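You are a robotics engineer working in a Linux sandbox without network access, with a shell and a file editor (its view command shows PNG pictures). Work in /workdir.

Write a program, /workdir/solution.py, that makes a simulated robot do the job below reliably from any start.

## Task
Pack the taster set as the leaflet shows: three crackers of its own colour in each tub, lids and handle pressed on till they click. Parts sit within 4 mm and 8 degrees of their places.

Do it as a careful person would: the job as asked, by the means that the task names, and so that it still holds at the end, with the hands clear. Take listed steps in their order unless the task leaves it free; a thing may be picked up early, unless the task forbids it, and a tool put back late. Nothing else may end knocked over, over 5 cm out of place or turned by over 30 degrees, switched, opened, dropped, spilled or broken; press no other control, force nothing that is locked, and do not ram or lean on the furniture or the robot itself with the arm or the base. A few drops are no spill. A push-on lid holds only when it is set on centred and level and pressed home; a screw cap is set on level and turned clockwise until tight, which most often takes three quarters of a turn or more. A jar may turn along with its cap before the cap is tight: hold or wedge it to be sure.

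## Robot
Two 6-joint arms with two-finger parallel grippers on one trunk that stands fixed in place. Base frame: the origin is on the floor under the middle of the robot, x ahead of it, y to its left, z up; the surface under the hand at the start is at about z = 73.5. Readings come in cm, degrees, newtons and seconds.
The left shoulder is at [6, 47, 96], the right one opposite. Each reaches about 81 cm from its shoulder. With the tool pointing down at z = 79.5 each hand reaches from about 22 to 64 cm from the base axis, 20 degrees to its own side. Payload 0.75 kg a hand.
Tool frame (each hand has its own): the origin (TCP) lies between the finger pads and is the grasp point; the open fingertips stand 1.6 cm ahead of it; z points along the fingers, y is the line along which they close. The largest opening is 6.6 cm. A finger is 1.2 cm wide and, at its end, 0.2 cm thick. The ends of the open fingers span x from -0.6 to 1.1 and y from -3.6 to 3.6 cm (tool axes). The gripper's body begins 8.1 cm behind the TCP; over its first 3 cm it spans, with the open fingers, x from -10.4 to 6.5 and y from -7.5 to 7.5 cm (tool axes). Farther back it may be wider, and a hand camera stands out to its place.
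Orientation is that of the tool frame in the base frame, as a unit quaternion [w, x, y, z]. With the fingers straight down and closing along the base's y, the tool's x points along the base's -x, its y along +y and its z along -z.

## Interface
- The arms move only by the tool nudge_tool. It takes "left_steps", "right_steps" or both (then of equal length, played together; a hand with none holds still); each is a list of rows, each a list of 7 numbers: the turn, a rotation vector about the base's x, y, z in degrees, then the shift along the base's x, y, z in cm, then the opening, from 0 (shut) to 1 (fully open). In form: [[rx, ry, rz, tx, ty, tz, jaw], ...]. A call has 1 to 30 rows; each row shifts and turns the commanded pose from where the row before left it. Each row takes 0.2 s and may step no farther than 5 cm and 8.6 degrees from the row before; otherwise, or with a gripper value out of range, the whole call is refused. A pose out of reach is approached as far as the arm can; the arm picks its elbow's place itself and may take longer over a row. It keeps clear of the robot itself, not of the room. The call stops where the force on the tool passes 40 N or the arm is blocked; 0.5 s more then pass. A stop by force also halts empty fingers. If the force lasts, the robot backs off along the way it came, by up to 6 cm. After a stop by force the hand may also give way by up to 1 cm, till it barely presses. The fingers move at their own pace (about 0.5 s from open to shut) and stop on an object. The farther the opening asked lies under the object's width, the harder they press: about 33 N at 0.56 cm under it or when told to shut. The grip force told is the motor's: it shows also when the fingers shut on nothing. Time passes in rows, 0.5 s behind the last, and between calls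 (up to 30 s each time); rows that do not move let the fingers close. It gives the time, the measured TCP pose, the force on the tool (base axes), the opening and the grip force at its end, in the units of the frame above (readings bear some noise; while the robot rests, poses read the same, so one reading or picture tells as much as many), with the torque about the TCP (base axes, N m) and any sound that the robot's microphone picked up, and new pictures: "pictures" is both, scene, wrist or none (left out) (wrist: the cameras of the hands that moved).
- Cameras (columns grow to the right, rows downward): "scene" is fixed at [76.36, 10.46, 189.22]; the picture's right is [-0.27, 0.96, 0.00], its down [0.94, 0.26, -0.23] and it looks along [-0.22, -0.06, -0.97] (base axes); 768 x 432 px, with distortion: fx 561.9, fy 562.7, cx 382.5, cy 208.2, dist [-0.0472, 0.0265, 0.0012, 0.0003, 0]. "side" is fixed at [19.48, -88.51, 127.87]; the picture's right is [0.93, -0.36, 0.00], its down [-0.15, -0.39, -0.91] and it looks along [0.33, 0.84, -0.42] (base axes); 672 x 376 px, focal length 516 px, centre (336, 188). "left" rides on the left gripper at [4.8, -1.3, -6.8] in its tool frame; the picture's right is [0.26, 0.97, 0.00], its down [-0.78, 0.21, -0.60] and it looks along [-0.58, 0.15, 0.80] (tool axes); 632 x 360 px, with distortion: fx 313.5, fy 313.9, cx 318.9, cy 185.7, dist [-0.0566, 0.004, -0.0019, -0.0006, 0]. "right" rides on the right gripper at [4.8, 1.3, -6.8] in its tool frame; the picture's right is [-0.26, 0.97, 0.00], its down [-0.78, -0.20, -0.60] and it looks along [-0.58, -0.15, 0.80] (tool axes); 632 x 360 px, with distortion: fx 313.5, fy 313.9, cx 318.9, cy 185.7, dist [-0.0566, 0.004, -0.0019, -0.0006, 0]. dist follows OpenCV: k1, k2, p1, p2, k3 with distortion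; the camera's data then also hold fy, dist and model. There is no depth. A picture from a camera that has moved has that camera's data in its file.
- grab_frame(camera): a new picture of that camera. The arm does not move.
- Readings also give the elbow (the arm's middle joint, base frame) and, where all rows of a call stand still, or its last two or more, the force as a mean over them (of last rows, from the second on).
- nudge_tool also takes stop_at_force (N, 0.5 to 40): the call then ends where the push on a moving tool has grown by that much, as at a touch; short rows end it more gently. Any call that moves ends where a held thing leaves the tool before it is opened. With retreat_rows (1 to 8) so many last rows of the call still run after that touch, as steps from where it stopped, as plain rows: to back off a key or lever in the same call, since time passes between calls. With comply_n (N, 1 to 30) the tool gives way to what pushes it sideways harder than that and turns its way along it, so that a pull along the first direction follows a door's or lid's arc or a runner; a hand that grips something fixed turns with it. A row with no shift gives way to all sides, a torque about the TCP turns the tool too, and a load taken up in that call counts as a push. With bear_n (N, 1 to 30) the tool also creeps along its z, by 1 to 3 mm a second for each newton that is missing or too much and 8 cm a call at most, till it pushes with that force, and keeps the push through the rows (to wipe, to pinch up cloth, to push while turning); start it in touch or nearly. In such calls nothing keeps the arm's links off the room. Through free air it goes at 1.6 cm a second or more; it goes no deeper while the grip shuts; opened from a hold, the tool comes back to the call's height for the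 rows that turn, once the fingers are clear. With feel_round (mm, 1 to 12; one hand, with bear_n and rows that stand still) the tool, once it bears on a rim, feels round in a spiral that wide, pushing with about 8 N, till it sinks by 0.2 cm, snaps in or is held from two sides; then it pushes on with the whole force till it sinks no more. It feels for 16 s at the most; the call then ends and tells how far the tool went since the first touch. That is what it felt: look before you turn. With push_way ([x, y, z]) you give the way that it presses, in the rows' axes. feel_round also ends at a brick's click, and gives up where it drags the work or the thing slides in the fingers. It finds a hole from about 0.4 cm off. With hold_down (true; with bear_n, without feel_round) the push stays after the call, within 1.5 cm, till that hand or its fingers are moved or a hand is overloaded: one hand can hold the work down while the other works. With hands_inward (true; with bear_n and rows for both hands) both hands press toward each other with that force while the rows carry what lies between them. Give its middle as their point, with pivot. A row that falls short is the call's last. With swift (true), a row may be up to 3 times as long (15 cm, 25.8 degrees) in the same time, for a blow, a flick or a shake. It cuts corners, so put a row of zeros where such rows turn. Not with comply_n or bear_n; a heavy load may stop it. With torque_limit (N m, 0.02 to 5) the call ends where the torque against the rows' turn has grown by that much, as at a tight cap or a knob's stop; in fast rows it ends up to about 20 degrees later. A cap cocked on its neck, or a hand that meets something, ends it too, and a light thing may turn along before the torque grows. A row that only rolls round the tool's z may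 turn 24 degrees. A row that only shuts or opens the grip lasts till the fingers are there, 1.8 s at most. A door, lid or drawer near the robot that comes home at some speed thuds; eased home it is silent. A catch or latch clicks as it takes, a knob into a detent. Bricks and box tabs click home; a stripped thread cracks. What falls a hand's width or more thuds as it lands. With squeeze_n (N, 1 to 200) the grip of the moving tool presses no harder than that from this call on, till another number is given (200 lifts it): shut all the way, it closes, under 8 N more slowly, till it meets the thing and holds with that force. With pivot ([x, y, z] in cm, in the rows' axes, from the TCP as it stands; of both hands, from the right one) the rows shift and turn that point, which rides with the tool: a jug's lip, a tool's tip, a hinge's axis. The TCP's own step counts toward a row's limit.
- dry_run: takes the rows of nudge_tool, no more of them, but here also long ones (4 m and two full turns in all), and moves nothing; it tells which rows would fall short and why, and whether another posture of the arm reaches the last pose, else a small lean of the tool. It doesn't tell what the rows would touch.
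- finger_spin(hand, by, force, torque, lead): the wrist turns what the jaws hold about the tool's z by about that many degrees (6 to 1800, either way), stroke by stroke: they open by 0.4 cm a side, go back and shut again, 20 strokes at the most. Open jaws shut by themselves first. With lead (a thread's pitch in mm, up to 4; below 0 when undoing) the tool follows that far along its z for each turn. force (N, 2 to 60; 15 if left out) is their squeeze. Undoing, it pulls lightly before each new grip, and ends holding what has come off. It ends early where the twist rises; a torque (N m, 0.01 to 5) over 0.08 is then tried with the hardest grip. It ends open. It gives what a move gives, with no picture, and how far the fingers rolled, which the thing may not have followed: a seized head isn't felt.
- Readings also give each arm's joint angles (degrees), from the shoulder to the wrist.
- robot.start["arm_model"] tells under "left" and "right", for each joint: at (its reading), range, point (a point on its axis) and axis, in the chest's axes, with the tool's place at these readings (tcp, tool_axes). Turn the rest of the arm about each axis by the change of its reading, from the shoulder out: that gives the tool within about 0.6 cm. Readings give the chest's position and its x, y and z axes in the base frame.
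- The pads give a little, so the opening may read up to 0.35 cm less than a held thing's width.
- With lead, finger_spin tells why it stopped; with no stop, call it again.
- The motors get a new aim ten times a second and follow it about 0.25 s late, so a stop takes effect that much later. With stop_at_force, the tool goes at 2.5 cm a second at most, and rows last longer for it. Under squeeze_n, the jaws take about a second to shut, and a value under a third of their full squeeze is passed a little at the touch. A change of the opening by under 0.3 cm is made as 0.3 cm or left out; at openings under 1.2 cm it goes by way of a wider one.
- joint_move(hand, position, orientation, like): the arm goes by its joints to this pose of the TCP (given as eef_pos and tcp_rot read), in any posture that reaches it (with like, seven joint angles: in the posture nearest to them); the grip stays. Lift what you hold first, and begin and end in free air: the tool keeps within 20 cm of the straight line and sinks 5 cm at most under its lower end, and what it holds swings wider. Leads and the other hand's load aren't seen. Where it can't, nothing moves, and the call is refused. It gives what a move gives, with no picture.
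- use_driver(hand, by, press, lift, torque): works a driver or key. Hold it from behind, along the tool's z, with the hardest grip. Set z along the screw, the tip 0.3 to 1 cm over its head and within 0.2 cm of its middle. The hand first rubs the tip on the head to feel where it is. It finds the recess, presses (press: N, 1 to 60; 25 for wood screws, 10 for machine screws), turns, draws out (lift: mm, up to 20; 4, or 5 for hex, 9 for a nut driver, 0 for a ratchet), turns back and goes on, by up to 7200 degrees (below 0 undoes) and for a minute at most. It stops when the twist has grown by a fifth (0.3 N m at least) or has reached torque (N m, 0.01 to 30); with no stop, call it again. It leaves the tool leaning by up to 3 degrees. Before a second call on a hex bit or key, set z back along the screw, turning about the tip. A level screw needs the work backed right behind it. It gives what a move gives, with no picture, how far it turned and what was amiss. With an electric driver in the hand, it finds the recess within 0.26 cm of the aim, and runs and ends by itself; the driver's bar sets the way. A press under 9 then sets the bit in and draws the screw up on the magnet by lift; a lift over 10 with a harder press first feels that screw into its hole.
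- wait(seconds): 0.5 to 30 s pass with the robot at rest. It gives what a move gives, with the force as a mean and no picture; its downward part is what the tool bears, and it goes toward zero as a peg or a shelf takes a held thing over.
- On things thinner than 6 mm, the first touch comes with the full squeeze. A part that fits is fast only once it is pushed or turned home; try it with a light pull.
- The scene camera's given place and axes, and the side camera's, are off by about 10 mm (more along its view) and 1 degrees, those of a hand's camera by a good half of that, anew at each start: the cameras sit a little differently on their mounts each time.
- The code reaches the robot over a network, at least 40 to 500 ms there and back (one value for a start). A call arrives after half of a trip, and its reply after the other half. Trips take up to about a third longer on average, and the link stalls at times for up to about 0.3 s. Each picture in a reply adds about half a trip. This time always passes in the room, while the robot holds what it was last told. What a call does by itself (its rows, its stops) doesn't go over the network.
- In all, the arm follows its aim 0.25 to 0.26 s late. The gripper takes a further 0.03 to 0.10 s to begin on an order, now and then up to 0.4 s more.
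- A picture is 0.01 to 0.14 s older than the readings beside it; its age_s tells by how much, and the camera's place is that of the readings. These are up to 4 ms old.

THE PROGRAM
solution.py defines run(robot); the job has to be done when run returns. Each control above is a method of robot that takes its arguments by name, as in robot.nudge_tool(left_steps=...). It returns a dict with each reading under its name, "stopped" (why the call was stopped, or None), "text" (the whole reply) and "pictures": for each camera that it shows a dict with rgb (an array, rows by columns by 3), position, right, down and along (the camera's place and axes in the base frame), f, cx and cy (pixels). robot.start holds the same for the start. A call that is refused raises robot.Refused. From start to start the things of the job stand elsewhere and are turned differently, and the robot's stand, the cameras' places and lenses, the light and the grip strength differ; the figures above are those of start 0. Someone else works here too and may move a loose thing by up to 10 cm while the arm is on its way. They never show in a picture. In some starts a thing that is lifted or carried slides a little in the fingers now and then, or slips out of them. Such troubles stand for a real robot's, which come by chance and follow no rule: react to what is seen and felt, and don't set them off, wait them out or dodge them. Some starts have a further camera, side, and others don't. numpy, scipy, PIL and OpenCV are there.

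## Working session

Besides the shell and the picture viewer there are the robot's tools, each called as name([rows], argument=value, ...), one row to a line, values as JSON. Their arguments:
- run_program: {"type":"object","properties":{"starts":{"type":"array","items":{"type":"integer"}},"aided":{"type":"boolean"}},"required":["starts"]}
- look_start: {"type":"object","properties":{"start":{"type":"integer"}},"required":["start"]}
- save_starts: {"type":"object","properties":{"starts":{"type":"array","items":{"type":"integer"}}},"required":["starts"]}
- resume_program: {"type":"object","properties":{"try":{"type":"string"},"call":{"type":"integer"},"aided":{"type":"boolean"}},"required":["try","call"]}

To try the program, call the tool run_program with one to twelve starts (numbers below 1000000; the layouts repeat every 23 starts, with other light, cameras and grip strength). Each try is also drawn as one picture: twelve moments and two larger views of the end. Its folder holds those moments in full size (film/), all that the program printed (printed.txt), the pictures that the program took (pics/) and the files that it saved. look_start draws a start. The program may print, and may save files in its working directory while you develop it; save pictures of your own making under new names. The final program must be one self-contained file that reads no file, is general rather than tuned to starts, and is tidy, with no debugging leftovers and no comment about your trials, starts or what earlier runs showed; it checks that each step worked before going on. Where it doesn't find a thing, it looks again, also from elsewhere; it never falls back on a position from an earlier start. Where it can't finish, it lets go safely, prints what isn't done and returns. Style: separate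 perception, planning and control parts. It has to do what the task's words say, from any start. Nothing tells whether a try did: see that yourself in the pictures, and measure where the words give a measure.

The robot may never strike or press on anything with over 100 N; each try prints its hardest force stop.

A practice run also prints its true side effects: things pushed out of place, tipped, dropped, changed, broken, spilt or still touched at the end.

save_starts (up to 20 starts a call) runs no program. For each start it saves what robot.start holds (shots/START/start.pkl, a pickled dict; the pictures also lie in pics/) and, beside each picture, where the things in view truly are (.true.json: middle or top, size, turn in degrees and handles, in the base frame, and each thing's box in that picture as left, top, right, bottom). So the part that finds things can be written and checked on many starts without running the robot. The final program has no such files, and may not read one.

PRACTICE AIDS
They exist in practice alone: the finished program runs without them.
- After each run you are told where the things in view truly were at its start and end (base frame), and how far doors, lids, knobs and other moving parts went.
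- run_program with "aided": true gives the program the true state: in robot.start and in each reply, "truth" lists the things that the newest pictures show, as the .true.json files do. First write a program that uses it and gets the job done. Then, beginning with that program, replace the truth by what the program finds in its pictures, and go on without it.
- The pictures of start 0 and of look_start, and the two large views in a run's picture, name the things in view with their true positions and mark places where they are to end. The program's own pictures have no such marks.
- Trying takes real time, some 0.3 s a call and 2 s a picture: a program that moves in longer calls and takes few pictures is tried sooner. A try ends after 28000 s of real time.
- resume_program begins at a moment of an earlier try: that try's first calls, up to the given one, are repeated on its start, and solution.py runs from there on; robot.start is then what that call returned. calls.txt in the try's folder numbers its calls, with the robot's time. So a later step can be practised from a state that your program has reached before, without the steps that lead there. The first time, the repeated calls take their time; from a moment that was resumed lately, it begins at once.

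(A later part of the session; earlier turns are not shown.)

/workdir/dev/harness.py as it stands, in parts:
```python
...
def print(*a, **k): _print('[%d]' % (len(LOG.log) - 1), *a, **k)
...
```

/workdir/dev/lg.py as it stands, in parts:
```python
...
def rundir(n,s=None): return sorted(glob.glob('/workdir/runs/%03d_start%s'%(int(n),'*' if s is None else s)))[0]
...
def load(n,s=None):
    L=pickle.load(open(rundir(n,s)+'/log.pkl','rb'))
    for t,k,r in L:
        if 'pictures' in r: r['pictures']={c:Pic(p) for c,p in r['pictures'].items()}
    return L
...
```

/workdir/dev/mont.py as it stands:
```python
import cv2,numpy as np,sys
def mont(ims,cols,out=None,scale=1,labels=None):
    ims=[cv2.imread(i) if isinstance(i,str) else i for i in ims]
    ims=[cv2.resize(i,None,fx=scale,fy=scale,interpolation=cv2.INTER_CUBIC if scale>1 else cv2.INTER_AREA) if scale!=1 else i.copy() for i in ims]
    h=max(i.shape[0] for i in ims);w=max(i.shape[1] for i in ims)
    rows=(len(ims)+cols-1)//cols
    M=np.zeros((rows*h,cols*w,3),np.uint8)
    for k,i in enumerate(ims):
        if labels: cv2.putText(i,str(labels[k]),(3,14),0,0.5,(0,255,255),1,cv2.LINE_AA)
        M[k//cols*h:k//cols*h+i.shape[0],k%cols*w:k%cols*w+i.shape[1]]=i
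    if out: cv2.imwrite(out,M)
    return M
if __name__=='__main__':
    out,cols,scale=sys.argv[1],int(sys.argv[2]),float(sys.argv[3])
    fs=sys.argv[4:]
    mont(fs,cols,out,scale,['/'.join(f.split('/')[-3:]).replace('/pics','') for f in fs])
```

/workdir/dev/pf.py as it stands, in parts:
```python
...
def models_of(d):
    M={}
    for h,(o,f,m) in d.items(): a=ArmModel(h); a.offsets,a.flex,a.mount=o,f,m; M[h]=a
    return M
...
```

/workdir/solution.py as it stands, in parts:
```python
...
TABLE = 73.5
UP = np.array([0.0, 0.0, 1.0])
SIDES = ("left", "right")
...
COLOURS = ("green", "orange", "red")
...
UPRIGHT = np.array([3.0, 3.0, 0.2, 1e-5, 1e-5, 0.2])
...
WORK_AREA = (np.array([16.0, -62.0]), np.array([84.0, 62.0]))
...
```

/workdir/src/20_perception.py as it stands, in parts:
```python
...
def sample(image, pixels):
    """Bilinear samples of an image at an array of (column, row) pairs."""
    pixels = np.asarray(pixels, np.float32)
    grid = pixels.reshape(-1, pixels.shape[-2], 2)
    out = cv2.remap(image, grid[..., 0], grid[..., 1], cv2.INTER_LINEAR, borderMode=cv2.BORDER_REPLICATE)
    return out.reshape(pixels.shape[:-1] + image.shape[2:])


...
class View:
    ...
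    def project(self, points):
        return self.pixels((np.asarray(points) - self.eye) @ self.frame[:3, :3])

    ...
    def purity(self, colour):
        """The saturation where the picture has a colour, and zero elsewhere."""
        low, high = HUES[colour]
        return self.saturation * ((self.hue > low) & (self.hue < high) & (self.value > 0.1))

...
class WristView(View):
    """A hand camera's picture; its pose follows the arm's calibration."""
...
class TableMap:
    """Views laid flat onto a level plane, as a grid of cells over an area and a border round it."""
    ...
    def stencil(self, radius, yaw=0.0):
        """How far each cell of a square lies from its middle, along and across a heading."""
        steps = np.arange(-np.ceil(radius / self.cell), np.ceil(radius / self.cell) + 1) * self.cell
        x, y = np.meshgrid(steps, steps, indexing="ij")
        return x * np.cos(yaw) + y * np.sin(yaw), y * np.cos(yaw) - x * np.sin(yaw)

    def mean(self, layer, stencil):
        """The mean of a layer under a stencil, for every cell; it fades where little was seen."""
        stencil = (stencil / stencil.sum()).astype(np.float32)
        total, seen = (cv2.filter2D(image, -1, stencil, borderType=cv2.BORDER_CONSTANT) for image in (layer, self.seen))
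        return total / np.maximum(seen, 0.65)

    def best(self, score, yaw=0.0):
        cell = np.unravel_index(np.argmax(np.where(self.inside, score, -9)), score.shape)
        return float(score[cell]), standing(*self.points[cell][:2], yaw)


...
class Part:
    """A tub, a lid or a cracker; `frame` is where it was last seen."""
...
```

View /workdir/v/a.png

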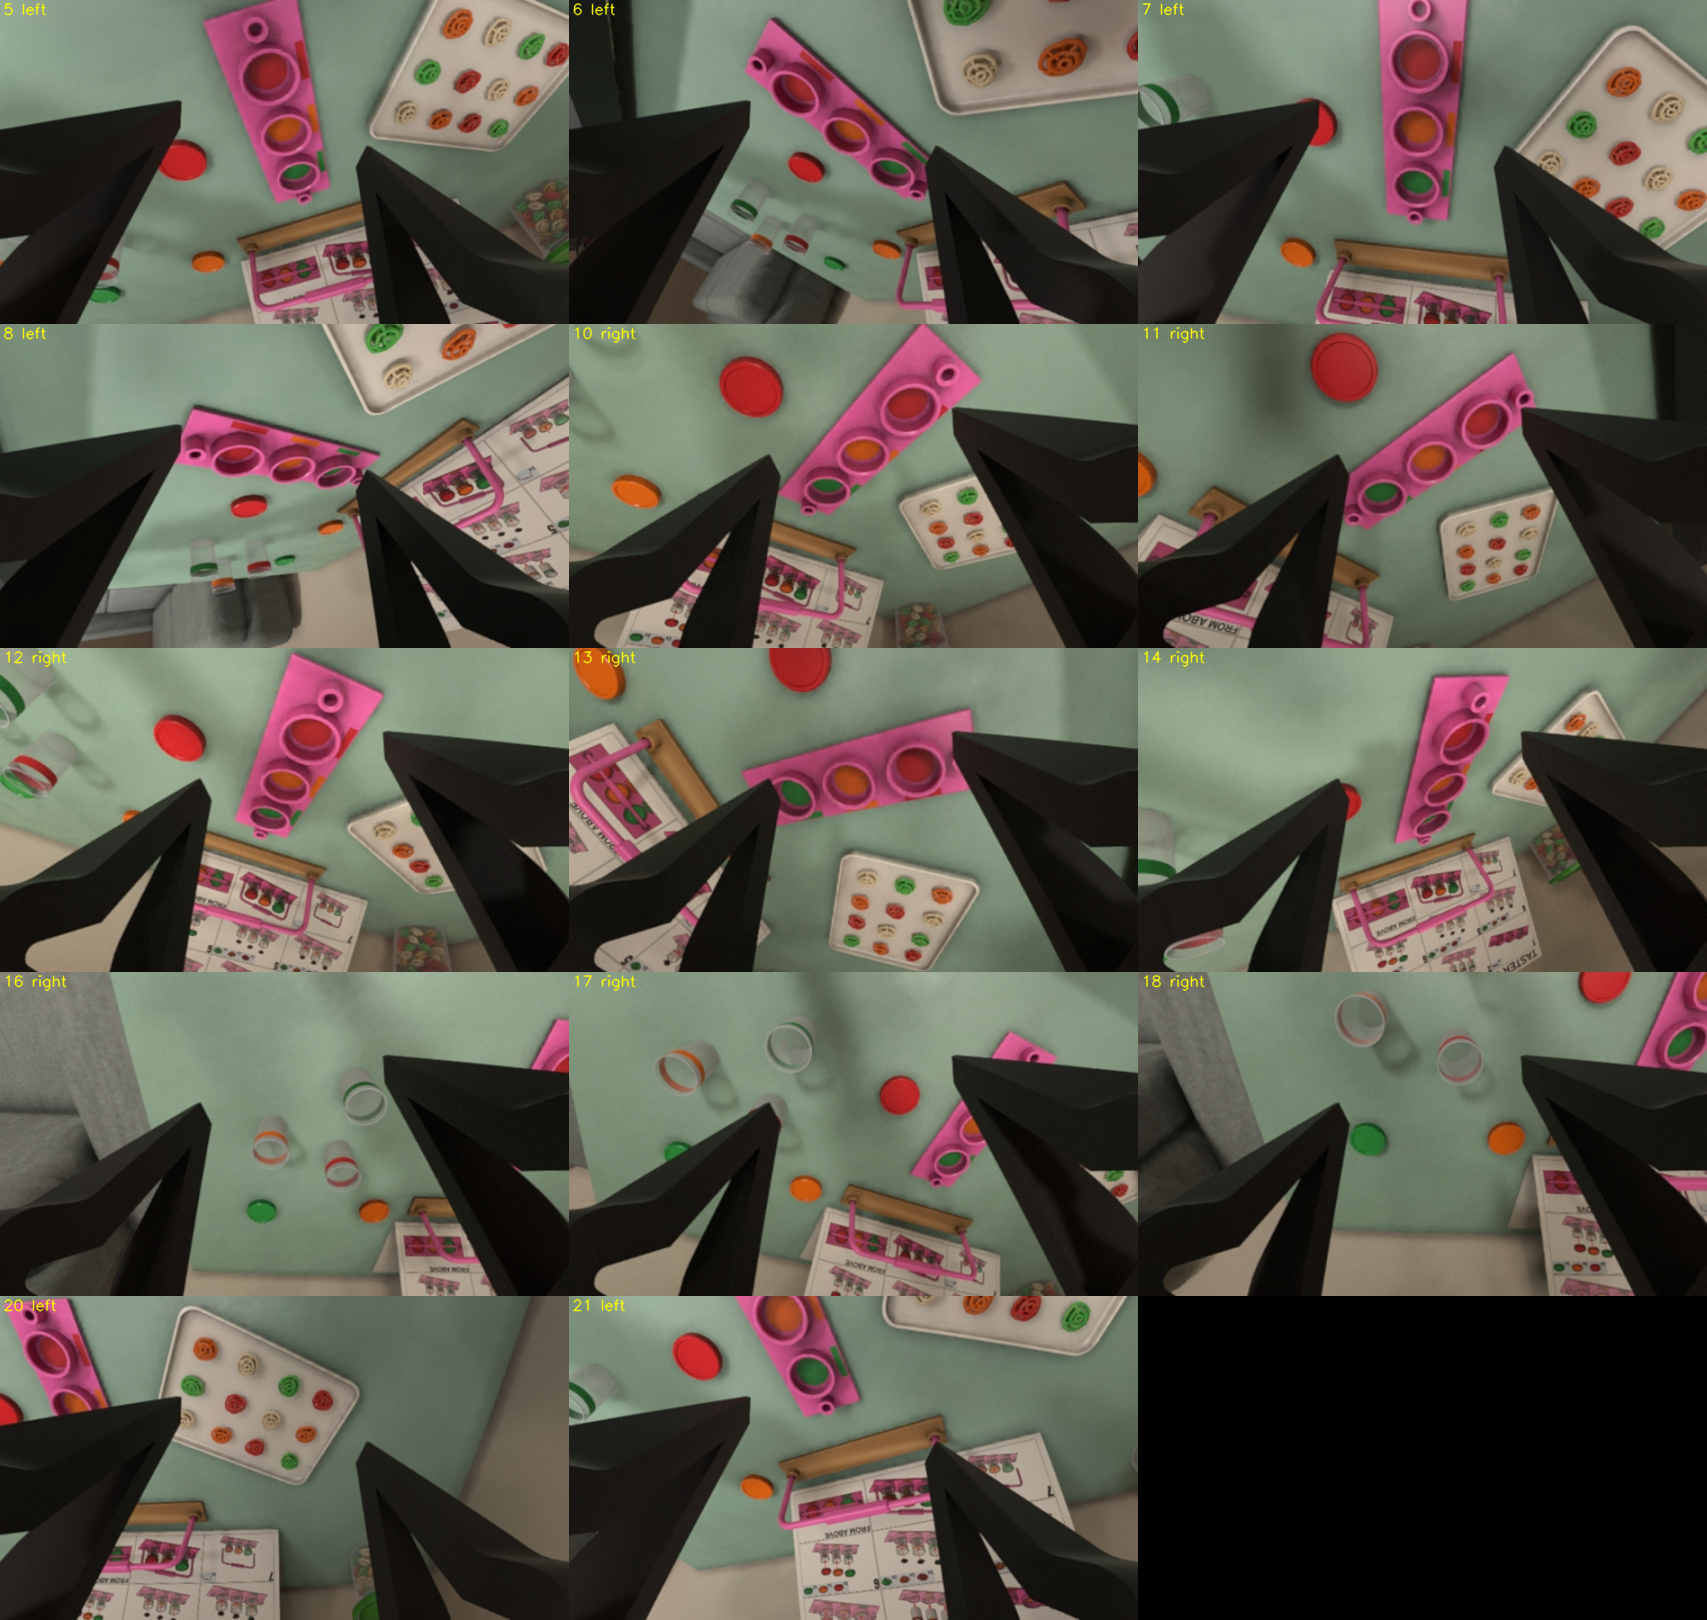

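```bash
cd /workdir && cat > dev/t11.py <<'E'
import sys,time; sys.path.insert(0,'/workdir/dev')
from pf import *
L=load(12); N,M=pickle.load(open(rundir(12)+'/notes.pkl','rb')); M=models_of(M)
VV={i:WristView(L[i][2],M[s]) for i in range(1,22) for s in L[i][2].get('pictures',{}) if s in SIDES}
def score(views,colour,area):
    flat=TableMap(views,TABLE+5.45,area,5,.25); tot=0; W=0
    for v,px,w in zip(views,flat.pixels,flat.weights):
        viv=np.clip((v.purity(colour)-.2)/.3,0,1)
        below,above=(sample(viv,v.project(flat.points+UP*r)) for r in(-1.3,1.3))
        d=flat.points-v.eye; sl=1-d[...,2]**2/np.sum(d*d,-1)
        w=w*np.minimum(sl,.4)**2
        tot=tot+w*np.maximum(sample(viv,px)-np.maximum(below,above),0); W=W+w
    layer=(tot/(W+1e-20)).astype(np.float32); r=np.hypot(*flat.stencil(4.6))
    s=flat.mean(layer,(r>2.2)&(r<2.75))-flat.mean(layer,r<1.2)-flat.mean(layer,(r>3.7)&(r<4.6))
    s=cv2.GaussianBlur(s,(0,0),.8); out=[]; im=layer.copy()
    for k in range(3):
        out.append(flat.best(s)); s[np.linalg.norm(flat.points[...,:2]-out[-1][1][:2,3],axis=-1)<4]=-9
    return out,im
for name,ids in (('all',list(VV)),('16',[16]),('17',[17]),('18',[18]),('12',[12]),('6',[6]),('survey',[16,17,18])):
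    V=[VV[i] for i in ids]; ims=[]
    for c in COLOURS:
        t=time.time(); o,im=score(V,c,WORK_AREA); ims.append(im); p=Part('tub',c)
        print(name,c,[(round(s,2),f[:2,3].round(1).tolist(),(lambda F:(F.agreeing,round(F.share,2)))(p.fit(V[-5:-2] if len(V)>5 else V,f,UPRIGHT))) for s,f in o],[t['centre'][:2] for t in L[0][2]['truth'] if 'taster tub' in t['name'] and c in t['name']],round(time.time()-t,1))
    if name=='all': cv2.imwrite('v/a.png',cv2.resize((np.stack([ims[1],ims[0],ims[2]],-1)*255).astype(np.uint8),None,fx=2,fy=2))
E
python dev/t11.py; python - <<'E'
import sys; sys.path.insert(0,'/workdir/dev')
from lg import *
for n in (13,14):
    L=load(n)
    print(n,[(i,r['clock'],r['left_eef_pos'],r['right_eef_pos']) for i,(t,k,r) in enumerate(L) if 'clock' in r and 'left_eef_pos' in r][::12])
E
```

```text
all green [(0.29, [42.8, -25.8], (214, 0.65)), (0.19, [80.5, 48.0], (0, 0.0)), (0.17, [76.5, 49.8], (0, 0.0))] [[42.6, -25.7]] 0.8
all orange [(0.36, [50.8, -37.2], (479, 0.97)), (0.11, [72.8, 49.5], (0, 0.0)), (0.09, [46.2, -36.5], (51, 0.13))] [[50.4, -37.4]] 0.7
all red [(0.31, [54.8, -26.8], (314, 0.95)), (0.11, [50.5, -27.5], (46, 0.11)), (0.1, [71.8, 46.8], (0, 0.0))] [[54.5, -26.7]] 0.7
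16 green [(0.1, [42.8, -25.5], (112, 0.67)), (0.06, [39.0, -28.5], (17, 0.11)), (0.03, [64.5, -38.8], (60, 0.34))] [[42.6, -25.7]] 0.1
16 orange [(0.47, [50.5, -37.2], (167, 0.97)), (0.14, [62.0, -10.8], (17, 0.15)), (0.14, [55.2, -37.2], (20, 0.11))] [[50.4, -37.4]] 0.1
16 red [(0.46, [54.8, -26.5], (168, 0.95)), (0.16, [72.5, -4.5], (29, 0.2)), (0.15, [50.5, -28.0], (22, 0.13))] [[54.5, -26.7]] 0.2
17 green [(0.12, [48.8, -1.8], (40, 0.24)), (0.11, [51.8, 2.0], (39, 0.23)), (0.07, [79.8, 38.0], (0, 0.0))] [[42.6, -25.7]] 0.1
17 orange [(0.53, [50.8, -37.2], (167, 0.97)), (0.23, [72.5, 45.0], (0, 0.0)), (0.21, [76.2, 42.2], (9, 0.15))] [[50.4, -37.4]] 0.1
17 red [(0.23, [74.0, 46.5], (0, 0.0)), (0.22, [78.2, 45.5], (10, 0.34)), (0.14, [73.2, -6.8], (36, 0.2))] [[54.5, -26.7]] 0.1
18 green [(0.19, [52.2, 1.2], (29, 0.35)), (0.13, [50.8, -3.0], (24, 0.16)), (0.05, [55.0, -1.8], (0, 0.0))] [[42.6, -25.7]] 0.1
18 orange [(0.1, [50.8, -37.2], (147, 0.99)), (0.06, [45.8, -12.2], (21, 0.23)), (0.05, [47.2, -34.0], (18, 0.21))] [[50.4, -37.4]] 0.1
18 red [(0.14, [81.0, -1.8], (20, 0.29)), (0.12, [54.8, -26.5], (147, 0.95)), (0.09, [44.8, 0.5], (5, 0.19))] [[54.5, -26.7]] 0.1
12 green [(0.37, [80.2, 47.8], (44, 0.39)), (0.33, [42.5, -25.5], (44, 0.75)), (0.25, [49.2, 29.0], (0, 0.0))] [[42.6, -25.7]] 0.1
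12 orange [(0.26, [59.5, -2.0], (45, 0.27)), (0.25, [55.5, 10.5], (42, 0.23)), (0.25, [55.2, -2.2], (36, 0.24))] [[50.4, -37.4]] 0.1
12 red [(0.52, [54.8, -26.8], (153, 0.85)), (0.35, [71.8, 46.8], (12, 0.11)), (0.3, [75.2, 43.8], (33, 0.3))] [[54.5, -26.7]] 0.1
6 green [(0.45, [43.0, -26.2], (81, 0.6)), (0.25, [64.5, -27.2], (23, 0.15)), (0.24, [62.5, -23.2], (28, 0.16))] [[42.6, -25.7]] 0.1
6 orange [(0.29, [51.0, -39.2], (43, 0.33)), (0.23, [42.8, 9.5], (24, 0.14)), (0.23, [62.2, 0.2], (15, 0.14))] [[50.4, -37.4]] 0.2
6 red [(0.27, [55.0, -27.2], (120, 0.69)), (0.18, [37.2, 9.8], (16, 0.11)), (0.16, [38.2, 5.5], (17, 0.1))] [[54.5, -26.7]] 0.2
survey green [(0.11, [52.0, 1.5], (50, 0.19)), (0.08, [42.8, -25.5], (214, 0.65)), (0.08, [48.8, -1.8], (24, 0.08))] [[42.6, -25.7]] 0.3
survey orange [(0.47, [50.8, -37.2], (479, 0.97)), (0.23, [72.5, 45.0], (0, 0.0)), (0.21, [76.2, 42.2], (9, 0.15))] [[50.4, -37.4]] 0.2
survey red [(0.4, [54.8, -26.5], (314, 0.95)), (0.23, [74.0, 46.5], (0, 0.0)), (0.22, [78.2, 45.5], (10, 0.34))] [[54.5, -26.7]] 0.2
13 [(100, 153.4, [27.81, 34.93, 102.89], [27.77, -35.39, 103.3]), (112, 174.0, [27.84, 34.94, 103.06], [29.1, -7.79, 83.29]), (124, 190.8, [27.84, 34.94, 103.1], [50.26, -37.31, 85.98]), (136, 213.5, [27.81, 34.99, 103.15], [28.92, -0.61, 83.03]), (148, 231.0, [27.81, 34.99, 103.16], [54.64, -26.71, 83.13]), (160, 252.7, [27.81, 35.0, 103.17], [28.99, 6.54, 81.32]), (172, 271.1, [44.14, 20.19, 77.99], [28.05, -35.28, 103.8]), (184, 290.3, [29.22, -8.46, 87.44], [27.93, -35.34, 103.8]), (196, 306.1, [39.46, 23.06, 75.77], [27.91, -35.36, 103.83]), (208, 323.0, [28.74, -0.32, 84.47], [27.92, -35.38, 103.88]), (220, 344.3, [28.35, 6.76, 86.37], [27.91, -35.39, 103.9])]
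14 [(230, 357.8, [27.8, 34.8, 104.15], [27.89, -35.38, 103.89]), (242, 380.8, [28.81, 6.58, 84.17], [27.89, -35.38, 103.9]), (254, 398.4, [52.36, 35.6, 75.77], [27.89, -35.38, 103.9]), (266, 420.2, [53.97, 27.59, 78.05], [27.89, -35.38, 103.9]), (278, 439.8, [28.72, 6.5, 82.38], [27.89, -35.38, 103.9]), (290, 458.4, [51.66, 22.91, 75.84], [27.89, -35.38, 103.9]), (302, 481.9, [26.3, 14.88, 88.5], [45.9, -10.06, 78.47]), (314, 499.6, [26.26, 14.92, 88.6], [29.01, 6.58, 83.87]), (326, 509.2, [26.3, 14.91, 88.67], [29.11, 6.87, 83.0])]
```

View /workdir/start0/pics/000_side.png

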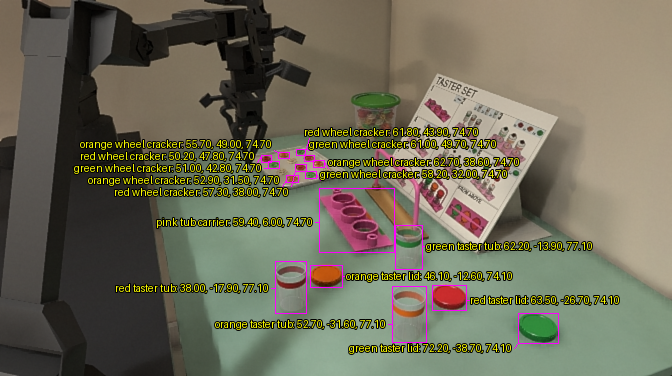

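```bash
cd /workdir && grep -h -i "snap\|heard\|stopp" runs/*/printed.txt | head -20; python - <<'E'
import sys; sys.path.insert(0,'/workdir/dev')
from lg import *
for n in range(12,19):
    L=load(n)
    for i,(t,k,r) in enumerate(L):
        if r.get('heard') or r.get('stopped'): print(n,i,repr(r.get('heard')),repr(r.get('stopped')))
L=load(18); print(L[-1][2]['text']); print(L[-1][2].keys())
import pickle
s=pickle.load(open('shots/15/start.pkl','rb')); print([j['range'] for j in s['arm_model']['left']['joints']] if 'joints' in s['arm_model']['left'] else s['arm_model']['left'])
E
tail -32 runs/015_start15/printed.txt; cat runs/018_start15/printed.txt; sed -n 1,60p runs/016_start15/printed.txt; cat runs/017_start15/printed.txt
```

```text
dict_keys(['stopped', 'text', 'clock', 'left_eef_pos', 'left_tcp_rot', 'left_force', 'left_wrist_torque', 'left_gripper_width', 'left_grasp_force', 'left_joint angles', 'left_elbow', 'right_eef_pos', 'right_tcp_rot', 'right_force', 'right_wrist_torque', 'right_gripper_width', 'right_grasp_force', 'right_joint angles', 'right_elbow', "left joints allow a turn about the tool's z of", 'chest position', 'chest axes', 'truth', 'pictures'])
taken dict_keys(['stopped', 'text', 'taken', 'truth', 'pictures'])
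137 press right cmd [29. -3. 73.] err [-0.16 -0.09  2.46] rot [0.65 0.58 0.58] F [-2.6, -3.9, 2.8] w 0.72 0.1 t 126.2 stopped in row 2 (right hand): the force on the tool passed its limit at 53 N (the readings are from after the stop); the commanded pose is now the measured one 
141 press right cmd [29. -3. 71.] err [-0.16 -0.08  4.46] rot [0.55 0.49 0.89] F [-1.8, -3.7, 3.1] w 0.72 0.0 t 130.9 stopped in row 3 (right hand): the force on the tool passed its limit at 44 N (the readings are from after the stop); the commanded pose is now the measured one 
[329] down [ 0.21  0.54 -0.83] [-0.1 -2.  19.2] (['heard: snap'], {'heard': 'snap'})
[193] rel p [28.87  6.28 81.74] F [-2.5  4.6  2.7] w 2.62 0.0 ['stopped in row 1 (left hand): the force on the tool passed its limit at 40 N (the readings are from after the stop); the commanded pose is now the measured one'] {'stopped': 'stopped in row 1 (left hand): the force on the tool passed its limit at 40 N (the readings are from after the stop); the commanded pose is now the measured one', 'stopped in row 1 (left hand)': 'the force on the tool passed its limit at 40 N (the readings are from after the stop); the commanded pose is now the measured one'}
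[414] down [-11.47  -0.08   0.51  12.22  -0.08   0.96] [-1.9 -6.5 16.9] (['heard: snap'], {'heard': 'snap'})
12 55 None 'stopped in row 1 (right hand): the force on the tool passed its limit at 45 N (the readings are from after the stop); the commanded pose is now the measured one'
14 329 'snap' None
15 193 None 'stopped in row 1 (left hand): the force on the tool passed its limit at 40 N (the readings are from after the stop); the commanded pose is now the measured one'
15 200 None 'stopped in row 5 (left hand): the force on the tool passed its limit at 40 N (the readings are from after the stop); the commanded pose is now the measured one'
15 234 None 'stopped in row 4 (left hand): the held thing left the tool; the commanded pose is now the measured one'
15 268 None 'stopped in row 4 (left hand): the held thing left the tool; the commanded pose is now the measured one'
18 414 'snap' None
clock: 644.8
left_eef_pos: [16.01, 9.17, 95.33]
left_tcp_rot: [0.138, 0.295, 0.943, -0.063]
left_force: [-0.5, 0.4, 2.1]
left_wrist_torque: [0.13, 0.09, 0.04]
left_gripper_width: 6.57
left_grasp_force: 0.1
left_joint angles: [80.6, 1.1, 0.0, 111.4, -13.2, 54.4, 52.2]
left_elbow: [7.1, 40.5, 125.91]
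right_eef_pos: [29.31, -0.63, 86.92]
right_tcp_rot: [-0.167, 0.69, -0.683, -0.171]
right_force: [-4.6, -10.0, 22.5]
right_wrist_torque: [-0.55, 0.31, 0.18]
right_gripper_width: 1.48
right_grasp_force: 32.0
right_joint angles: [57.7, 25.8, 0.0, 96.0, 24.7, 37.3, -50.0]
right_elbow: [15.8, -31.41, 120.4]
right joints allow a turn about the tool's z of: [220.0, -120.0]
chest position: [-0.03, -0.04, 95.99]
chest axes: [[1.0, 0.0, 0.0003], [0.0, 1.0, 0.0003], [-0.0003, -0.0003, 1.0]]
stops so far: 1, the hardest at 45 N
dict_keys(['stopped', 'text', 'clock', 'left_eef_pos', 'left_tcp_rot', 'left_force', 'left_wrist_torque', 'left_gripper_width', 'left_grasp_force', 'left_joint angles', 'left_elbow', 'right_eef_pos', 'right_tcp_rot', 'right_force', 'right_wrist_torque', 'right_gripper_width', 'right_grasp_force', 'right_joint angles', 'right_elbow', "right joints allow a turn about the tool's z of", 'chest position', 'chest axes', 'stops so far', 'truth', 'pictures'])
{'at': [41.66, 12.28, 0.0, 88.46, 0.07, 80.07, 41.44], 'range': [[-175.0, 175.0], [-104.0, 70.0], [0.0, 0.0], [2.0, 178.0], [-175.0, 175.0], [-105.0, 126.0], [-175.0, 175.0]], 'point': [[6.0, 47.0, -4.8], [6.0, 47.0, 0.0], [6.0, 47.0, 0.0], [15.11, 38.89, 28.05], [29.79, 25.83, 24.32], [37.14, 19.3, 22.46], [37.02, 19.39, 11.99]], 'axis': [[0.0, 0.0, -1.0], [0.6647, 0.7471, 0.0], [0.0, 0.0, 0.0], [0.6647, 0.7471, 0.0], [-0.7341, 0.653, 0.1863], [0.6645, 0.7473, -0.0011], [0.0113, -0.0085, 0.9999]], 'slides': [False, False, False, False, False, False, False], 'tcp': [36.92, 19.47, 2.49], 'tool_axes': [[-0.9999, 0.0027, 0.0105], [0.0028, 1.0, 0.0085], [-0.0105, 0.0085, -0.9999]]}
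[215] grip p [53.9  27.64 76.57] F [-3.4  0.9  3.6] w 2.81 3.8
[219] arrive [-0.02 -0.04 -0.08]
[220] held p [28.76  6.66 84.49] F [ 0.3 -1.   4.5] w 2.81 2.9
[220]    IN [([28.8, 6.5, 82.6], 1)]
[221] in [-0.11 -0.08 -1.99] [ 0.5 -0.8  4.5]
[222] rel p [28.65  6.64 81.06] F [ 0.1 -0.1  4.1] w 3.19 0.0
[225]    IN [([28.9, 6.7, 75.0], 0)]
[225] plan 0.17244149581180046 (5, 0, -15)
[230] arrive [ 0.04  0.08 -0.03]
[231] [ 0.03  0.03 -0.03  0.01  0.28 -0.01]
[233] grip p [52.4  35.41 76.76] F [0.7 0.1 6.9] w 2.51 5.0
[240] arrive [-0.04 -0.04 -0.02]
[241] held p [28.82 -0.56 84.52] F [ 1.2 -2.2  4.9] w 0.0 0.0
[241]    IN [([28.9, -0.3, 77.8], 0)]
[241] plan 0.17244149581180046 (5, 0, -15)
[246] arrive [0.07 0.   0.16]
[247] [ 0.   -0.05  0.05 -0.43  0.26 -0.27]
[249] grip p [39.36 23.04 76.38] F [ 3.3 -1.8  6.5] w 2.89 6.1
[253] arrive [ 0.02 -0.01 -0.01]
[254] held p [28.85 -0.53 84.51] F [ 1.3 -1.5  4.3] w 2.89 5.7
[254]    IN [([28.9, -0.3, 77.8], 0), ([28.9, -0.4, 82.7], 0)]
[255] in [ 0.05 -0.25 -1.28] [ 1.7 -1.  10.3]
[256] rel p [28.92 -0.73 81.9 ] F [-0.7  2.2 11.7] w 2.77 0.1
[259]    IN [([28.5, 0.3, 77.8], 0), ([28.8, -0.3, 75.8], 129)]
[259] plan 0.4470303594731696 (5, 30, -15)
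[264] arrive [-0.03 -0.02  0.  ]
[265] [ 0.02 -0.25  0.48 -0.49 -0.42 -0.42]
[267] grip p [51.5  22.57 76.88] F [ 4.8 -4.5  8.7] w 2.39 3.9
[271] arrive [-0.02 -0.07 -0.13]
[272] held p [28.85 -0.61 84.44] F [ 1.2 -0.5  4.7] w 0.0 24.8
[272]    IN [([28.5, 0.3, 77.8], 0), ([28.8, -0.3, 75.8], 129)]
[272] real s 234 cpu 1
[393] handle  303 0.79 [-0.05  0.07  0.23 -0.24 -0.01  0.54] sd [0.01 0.03 0.01 0.19 0.09 0.09]
[393] pegs [-11.78   0.47   3.47  11.92   0.22   3.39] C [28.89 -0.31 73.46] 90.17494631916966
[393]    T pink carrier handle [28.6, -0.4, 82.9] yaw -91.0 tilt 0 [76.9, 88.9]
[393]    T pink tub carrier [28.9, -0.5, 74.7] yaw 90.0 tilt 0 [73.5, 76.0]
[396] arrive [-0.04  0.01  0.05] [-11.84   0.01   2.87  11.86   0.07   2.92]
[399] handle  303 0.77 [ 0.02 -0.07  0.    0.07  0.09 -0.01] sd [0.01 0.04 0.01 0.21 0.09 0.1 ]
[399] pegs [-11.94   0.1    2.75  11.76   0.05   2.73] C [28.97 -0.32 73.41] 90.43361132668988
[399]    T pink carrier handle [28.9, -0.6, 82.2] yaw -90.0 tilt 0 [76.2, 88.1]
[399]    T pink tub carrier [28.9, -0.5, 74.7] yaw 90.0 tilt 0 [73.5, 76.0]
[399] CHECKPOINT 
[400] arrive [ 0.04 -0.01 -0.03] [-11.86  -0.05   2.68  11.84  -0.03   2.74]
[401] down [-11.86  -0.03   2.31  11.84  -0.06   2.37] [0.1 0.3 3.8] ([], {})
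[402] down [-11.83   0.01   2.05  11.87  -0.     2.1 ] [-0.3  1.3  5.3] ([], {})
[403]    T pink carrier handle [28.9, -0.5, 81.5] yaw -90.0 tilt 0 [75.5, 87.5]
[403]    T pink tub carrier [28.9, -0.5, 74.7] yaw 90.0 tilt 0 [73.5, 76.0]
[404] down [-11.82   0.02   1.75  11.88   0.01   1.81] [0.1 0.6 5.4] ([], {})
[405] down [-11.85   0.05   1.39  11.85   0.05   1.45] [-0.2  1.7  4.1] ([], {})
[406]    T pink carrier handle [28.9, -0.5, 80.8] yaw -90.0 tilt 0 [74.8, 86.8]
[406]    T pink tub carrier [28.9, -0.5, 74.7] yaw 90.0 tilt 0 [73.5, 76.0]
[407] down [-11.89   0.05   1.14  11.81   0.06   1.2 ] [0.4 0.6 4.3] ([], {})
[408] down [-11.87   0.03   0.88  11.83   0.04   0.94] [-0.6 -0.2  4.9] ([], {})
[409]    T pink carrier handle [28.9, -0.5, 80.3] yaw -90.0 tilt 0 [74.3, 86.3]
[409]    T pink tub carrier [28.9, -0.5, 74.7] yaw 90.0 tilt 0 [73.5, 76.0]
[410] down [-11.73   0.02   0.74  11.97  -0.01   0.95] [1.2 1.9 7.6] ([], {})
[411] down [-11.64   0.02   0.71  12.06  -0.09   0.98] [-2.5 -3.8 11.5] ([], {})
[412]    T pink carrier handle [28.9, -0.4, 80.3] yaw -90.0 tilt 0 [74.3, 86.2]
[412]    T pink tub carrier [28.9, -0.5, 74.7] yaw 90.0 tilt 0 [73.5, 76.0]
[413] down [-11.56  -0.03   0.67  12.14  -0.07   1.01] [-1.6 -4.5 16.1] ([], {})
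[414] down [-11.47  -0.08   0.51  12.22  -0.08   0.96] [-1.9 -6.5 16.9] (['heard: snap'], {'heard': 'snap'})
[415]    T pink carrier handle [29.0, -0.3, 80.2] yaw -90.0 tilt 0 [74.2, 86.1]
[415]    T pink tub carrier [29.0, -0.4, 74.7] yaw 90.0 tilt 0 [73.5, 76.0]
[416] down [-11.39  -0.09   0.45  12.3   -0.12   1.  ] [ -4.6 -10.   22.5] ([], {})
[416] CHECKPOINT 
[416] real s 65 cpu 1
[335] handle  192 0.99 [ 0.04 -0.14  0.09 -0.    0.    0.24] sd [0.09 0.02 0.03 0.26 0.52 0.44]
[336] handle  105 0.93 [-0.05 -0.1   0.09 -0.    0.    0.83] sd [0.51 0.15 0.09 0.39 1.76 1.27]
[336] handle  295 0.96 [ 0.02 -0.15  0.07 -0.    0.    0.43] sd [0.05 0.01 0.02 0.11 0.41 0.13]
[336] strain 1.2329452623783856
[340] arrive [-0.06 -0.04 -0.04]
[341] CHECKPOINT 
[343] grip p [67.1  15.21 79.53] F [-14.7   5.4   4.1] w 0.84 32.0
[346] up [ 0.02  0.05 -0.03  0.06  0.93  0.2 ] [ 9.8 -3.3 -2.8] ([], {})
[346] handle  18 0.75 [-0.18  0.07 -0.06 -0.58 -0.39  0.61] sd [ 61.7    1.57   1.88   5.98   6.25 299.19]
[348] up [-0.11  0.16  0.09  0.46  1.18  0.35] [15.  -6.7 -8.4] ([], {})
[348] handle  19 0.7 [-0.27  0.13 -0.1  -0.45  0.27  0.93] sd [ 68.2    2.18   2.62  12.69  20.34 332.47]
[350] up [-0.21  0.23  0.65  0.98  1.67  0.2 ] [ 5.4 -2.8 -8.8] ([], {})
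[350] handle  19 0.7 [-0.21  0.1  -0.04 -0.6  -0.29  0.79] sd [ 72.54   2.04   3.1   14.62  18.32 354.23]
[352] up [-0.11  0.24  1.79  1.09  1.37  0.21] [10.1 -5.  -7.4] ([], {})
[352] handle  20 0.8 [-0.16  0.07 -0.02 -0.76 -0.77  0.6 ] sd [ 78.64   2.05   3.33  16.64  21.69 384.08]
[352] CHECKPOINT 
[352] (np.float64(0.9059317891604226), 45, -16, -30)
[356] arrive [0.1  0.   0.03]
[357] handle  97 0.57 [ 0.33 -0.16  0.55 -0.06 -0.86 -0.61] sd [0.27 0.44 0.67 3.11 1.91 0.17]
[358] handle  130 0.78 [-0.05 -0.64  0.02 -0.33 -0.36 -0.5 ] sd [0.14 0.2  0.07 0.34 0.25 0.09]
[359] handle  160 0.85 [-0.17 -0.29 -0.22 -0.59 -0.07 -0.72] sd [0.14 0.09 0.03 0.11 0.2  0.19]
[360] handle  151 0.83 [ 0.14 -0.03 -0.15 -0.46 -0.17 -0.4 ] sd [0.09 0.02 0.13 0.23 0.54 0.14]
[360] handle  484 0.69 [ 0.29 -0.02 -0.32 -0.41 -0.25 -0.16] sd [0.02 0.01 0.01 0.09 0.1  0.04]
[362] CHECKPOINT 
[362] real s 58 cpu 1
[363] handle  95 0.65 [-0.21 -0.09 -0.27  0.1  -0.19 -0.1 ] sd [0.06 0.03 0.12 0.51 0.46 0.2 ]
[364] handle  37 0.41 [ 0.03 -0.13  0.    0.05  0.4   0.81] sd [ 1.82  2.18  2.33 13.47  9.76  3.7 ]
[367] arrive [0.05 0.1  0.12] [ 0.05  0.1   0.12  0.43 -0.   -0.27]
[368] handle  48 0.55 [-0.98 -0.99  1.12 -0.95  0.37 -1.05] sd [2.02 3.39 0.12 0.88 0.92 0.31]
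[368] CHECKPOINT 
[370] grip p [ 45.15 -16.16  89.38] F [2.4 1.5 4.4] w 1.48 31.7
[370] [ 0.05  0.09  0.02  0.5  -0.09 -0.27]
[371]  p [50.8  -5.48 82.2 ] F [ 4.5 -3.8  0.8] w 4.98 0.0
[374] handle  47 0.52 [-1.67 -2.73  1.1  -2.95  0.52 -1.2 ] sd [0.81 1.37 0.1  0.63 0.48 0.16]
[375] strain 0.43120501591435156
[379] arrive [-0.06  0.07  0.05]
[380] CHECKPOINT 
[380] [16.45  9.01 94.66] [-81.13   2.05 112.03  16.31  52.97 -51.76]
[381] handle  142 0.93 [-0.33  0.18 -0.22  0.3   0.82  0.24] sd [0.21 0.06 0.07 0.41 0.67 0.64]
[381] car 75 0.9036144578313253 [-0.02 -0.04  0.   -0.12  0.35  0.04]
[381]   pegs [-11.57   0.41   3.62  12.13   0.38   3.86]
[382] [18.6   8.59 88.58] [-81.35   9.9  116.31  29.18  43.37 -74.86]
[383] handle  79 0.92 [-0.77  0.06 -0.19 -0.42  0.51 -1.09] sd [0.85 0.03 0.12 0.38 2.92 1.24]
[383] car 111 0.940677966101695 [-0.11  0.02  0.02  0.36  0.67  0.33]
[383]   pegs [-11.7    1.12   3.88  11.99   0.41   3.62]
[384] [13.66  0.89 93.41] [-90.29  20.28  90.08  25.7   65.81 -85.94]
[385] handle  108 0.98 [-0.1   0.07 -0.36 -0.22 -0.02 -0.09] sd [0.08 0.06 0.05 0.35 0.77 0.76]
[385] car 120 0.9230769230769231 [ 0.03  0.01 -0.02  0.18  0.52  0.3 ]
[385]   pegs [-11.71   0.36   3.67  11.99   0.08   3.56]
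[386] [32.58 16.05 90.85] [-40.27  13.43 104.56 -21.69  60.7   91.33]
[387] handle  82 0.7 [ 0.27  0.84 -0.43  1.1  -0.55 -0.99] sd [0.17 0.41 0.19 0.71 0.51 0.35]
[387] car 94 0.8545454545454545 [ 0.12 -0.   -0.02 -0.11  0.03  0.01]
[387]   pegs [-10.94   0.18   3.27  12.75  -0.36   3.83]
[388] [25.   14.47 84.23] [-60.09   8.66 127.57   1.7   24.75  -3.61]
[389] handle  115 0.82 [-0.6   0.65 -0.48 -0.03  0.95  0.36] sd [0.09 0.12 0.02 0.1  0.25 0.19]
[389] car 42 0.6666666666666666 [ 0.75 -0.39 -0.45 -1.35 -1.08  1.62]
[389]   pegs [-10.78   1.63   3.69  12.9    0.98   4.28]
[390] CHECKPOINT 
[390] real s 61 cpu 1
```

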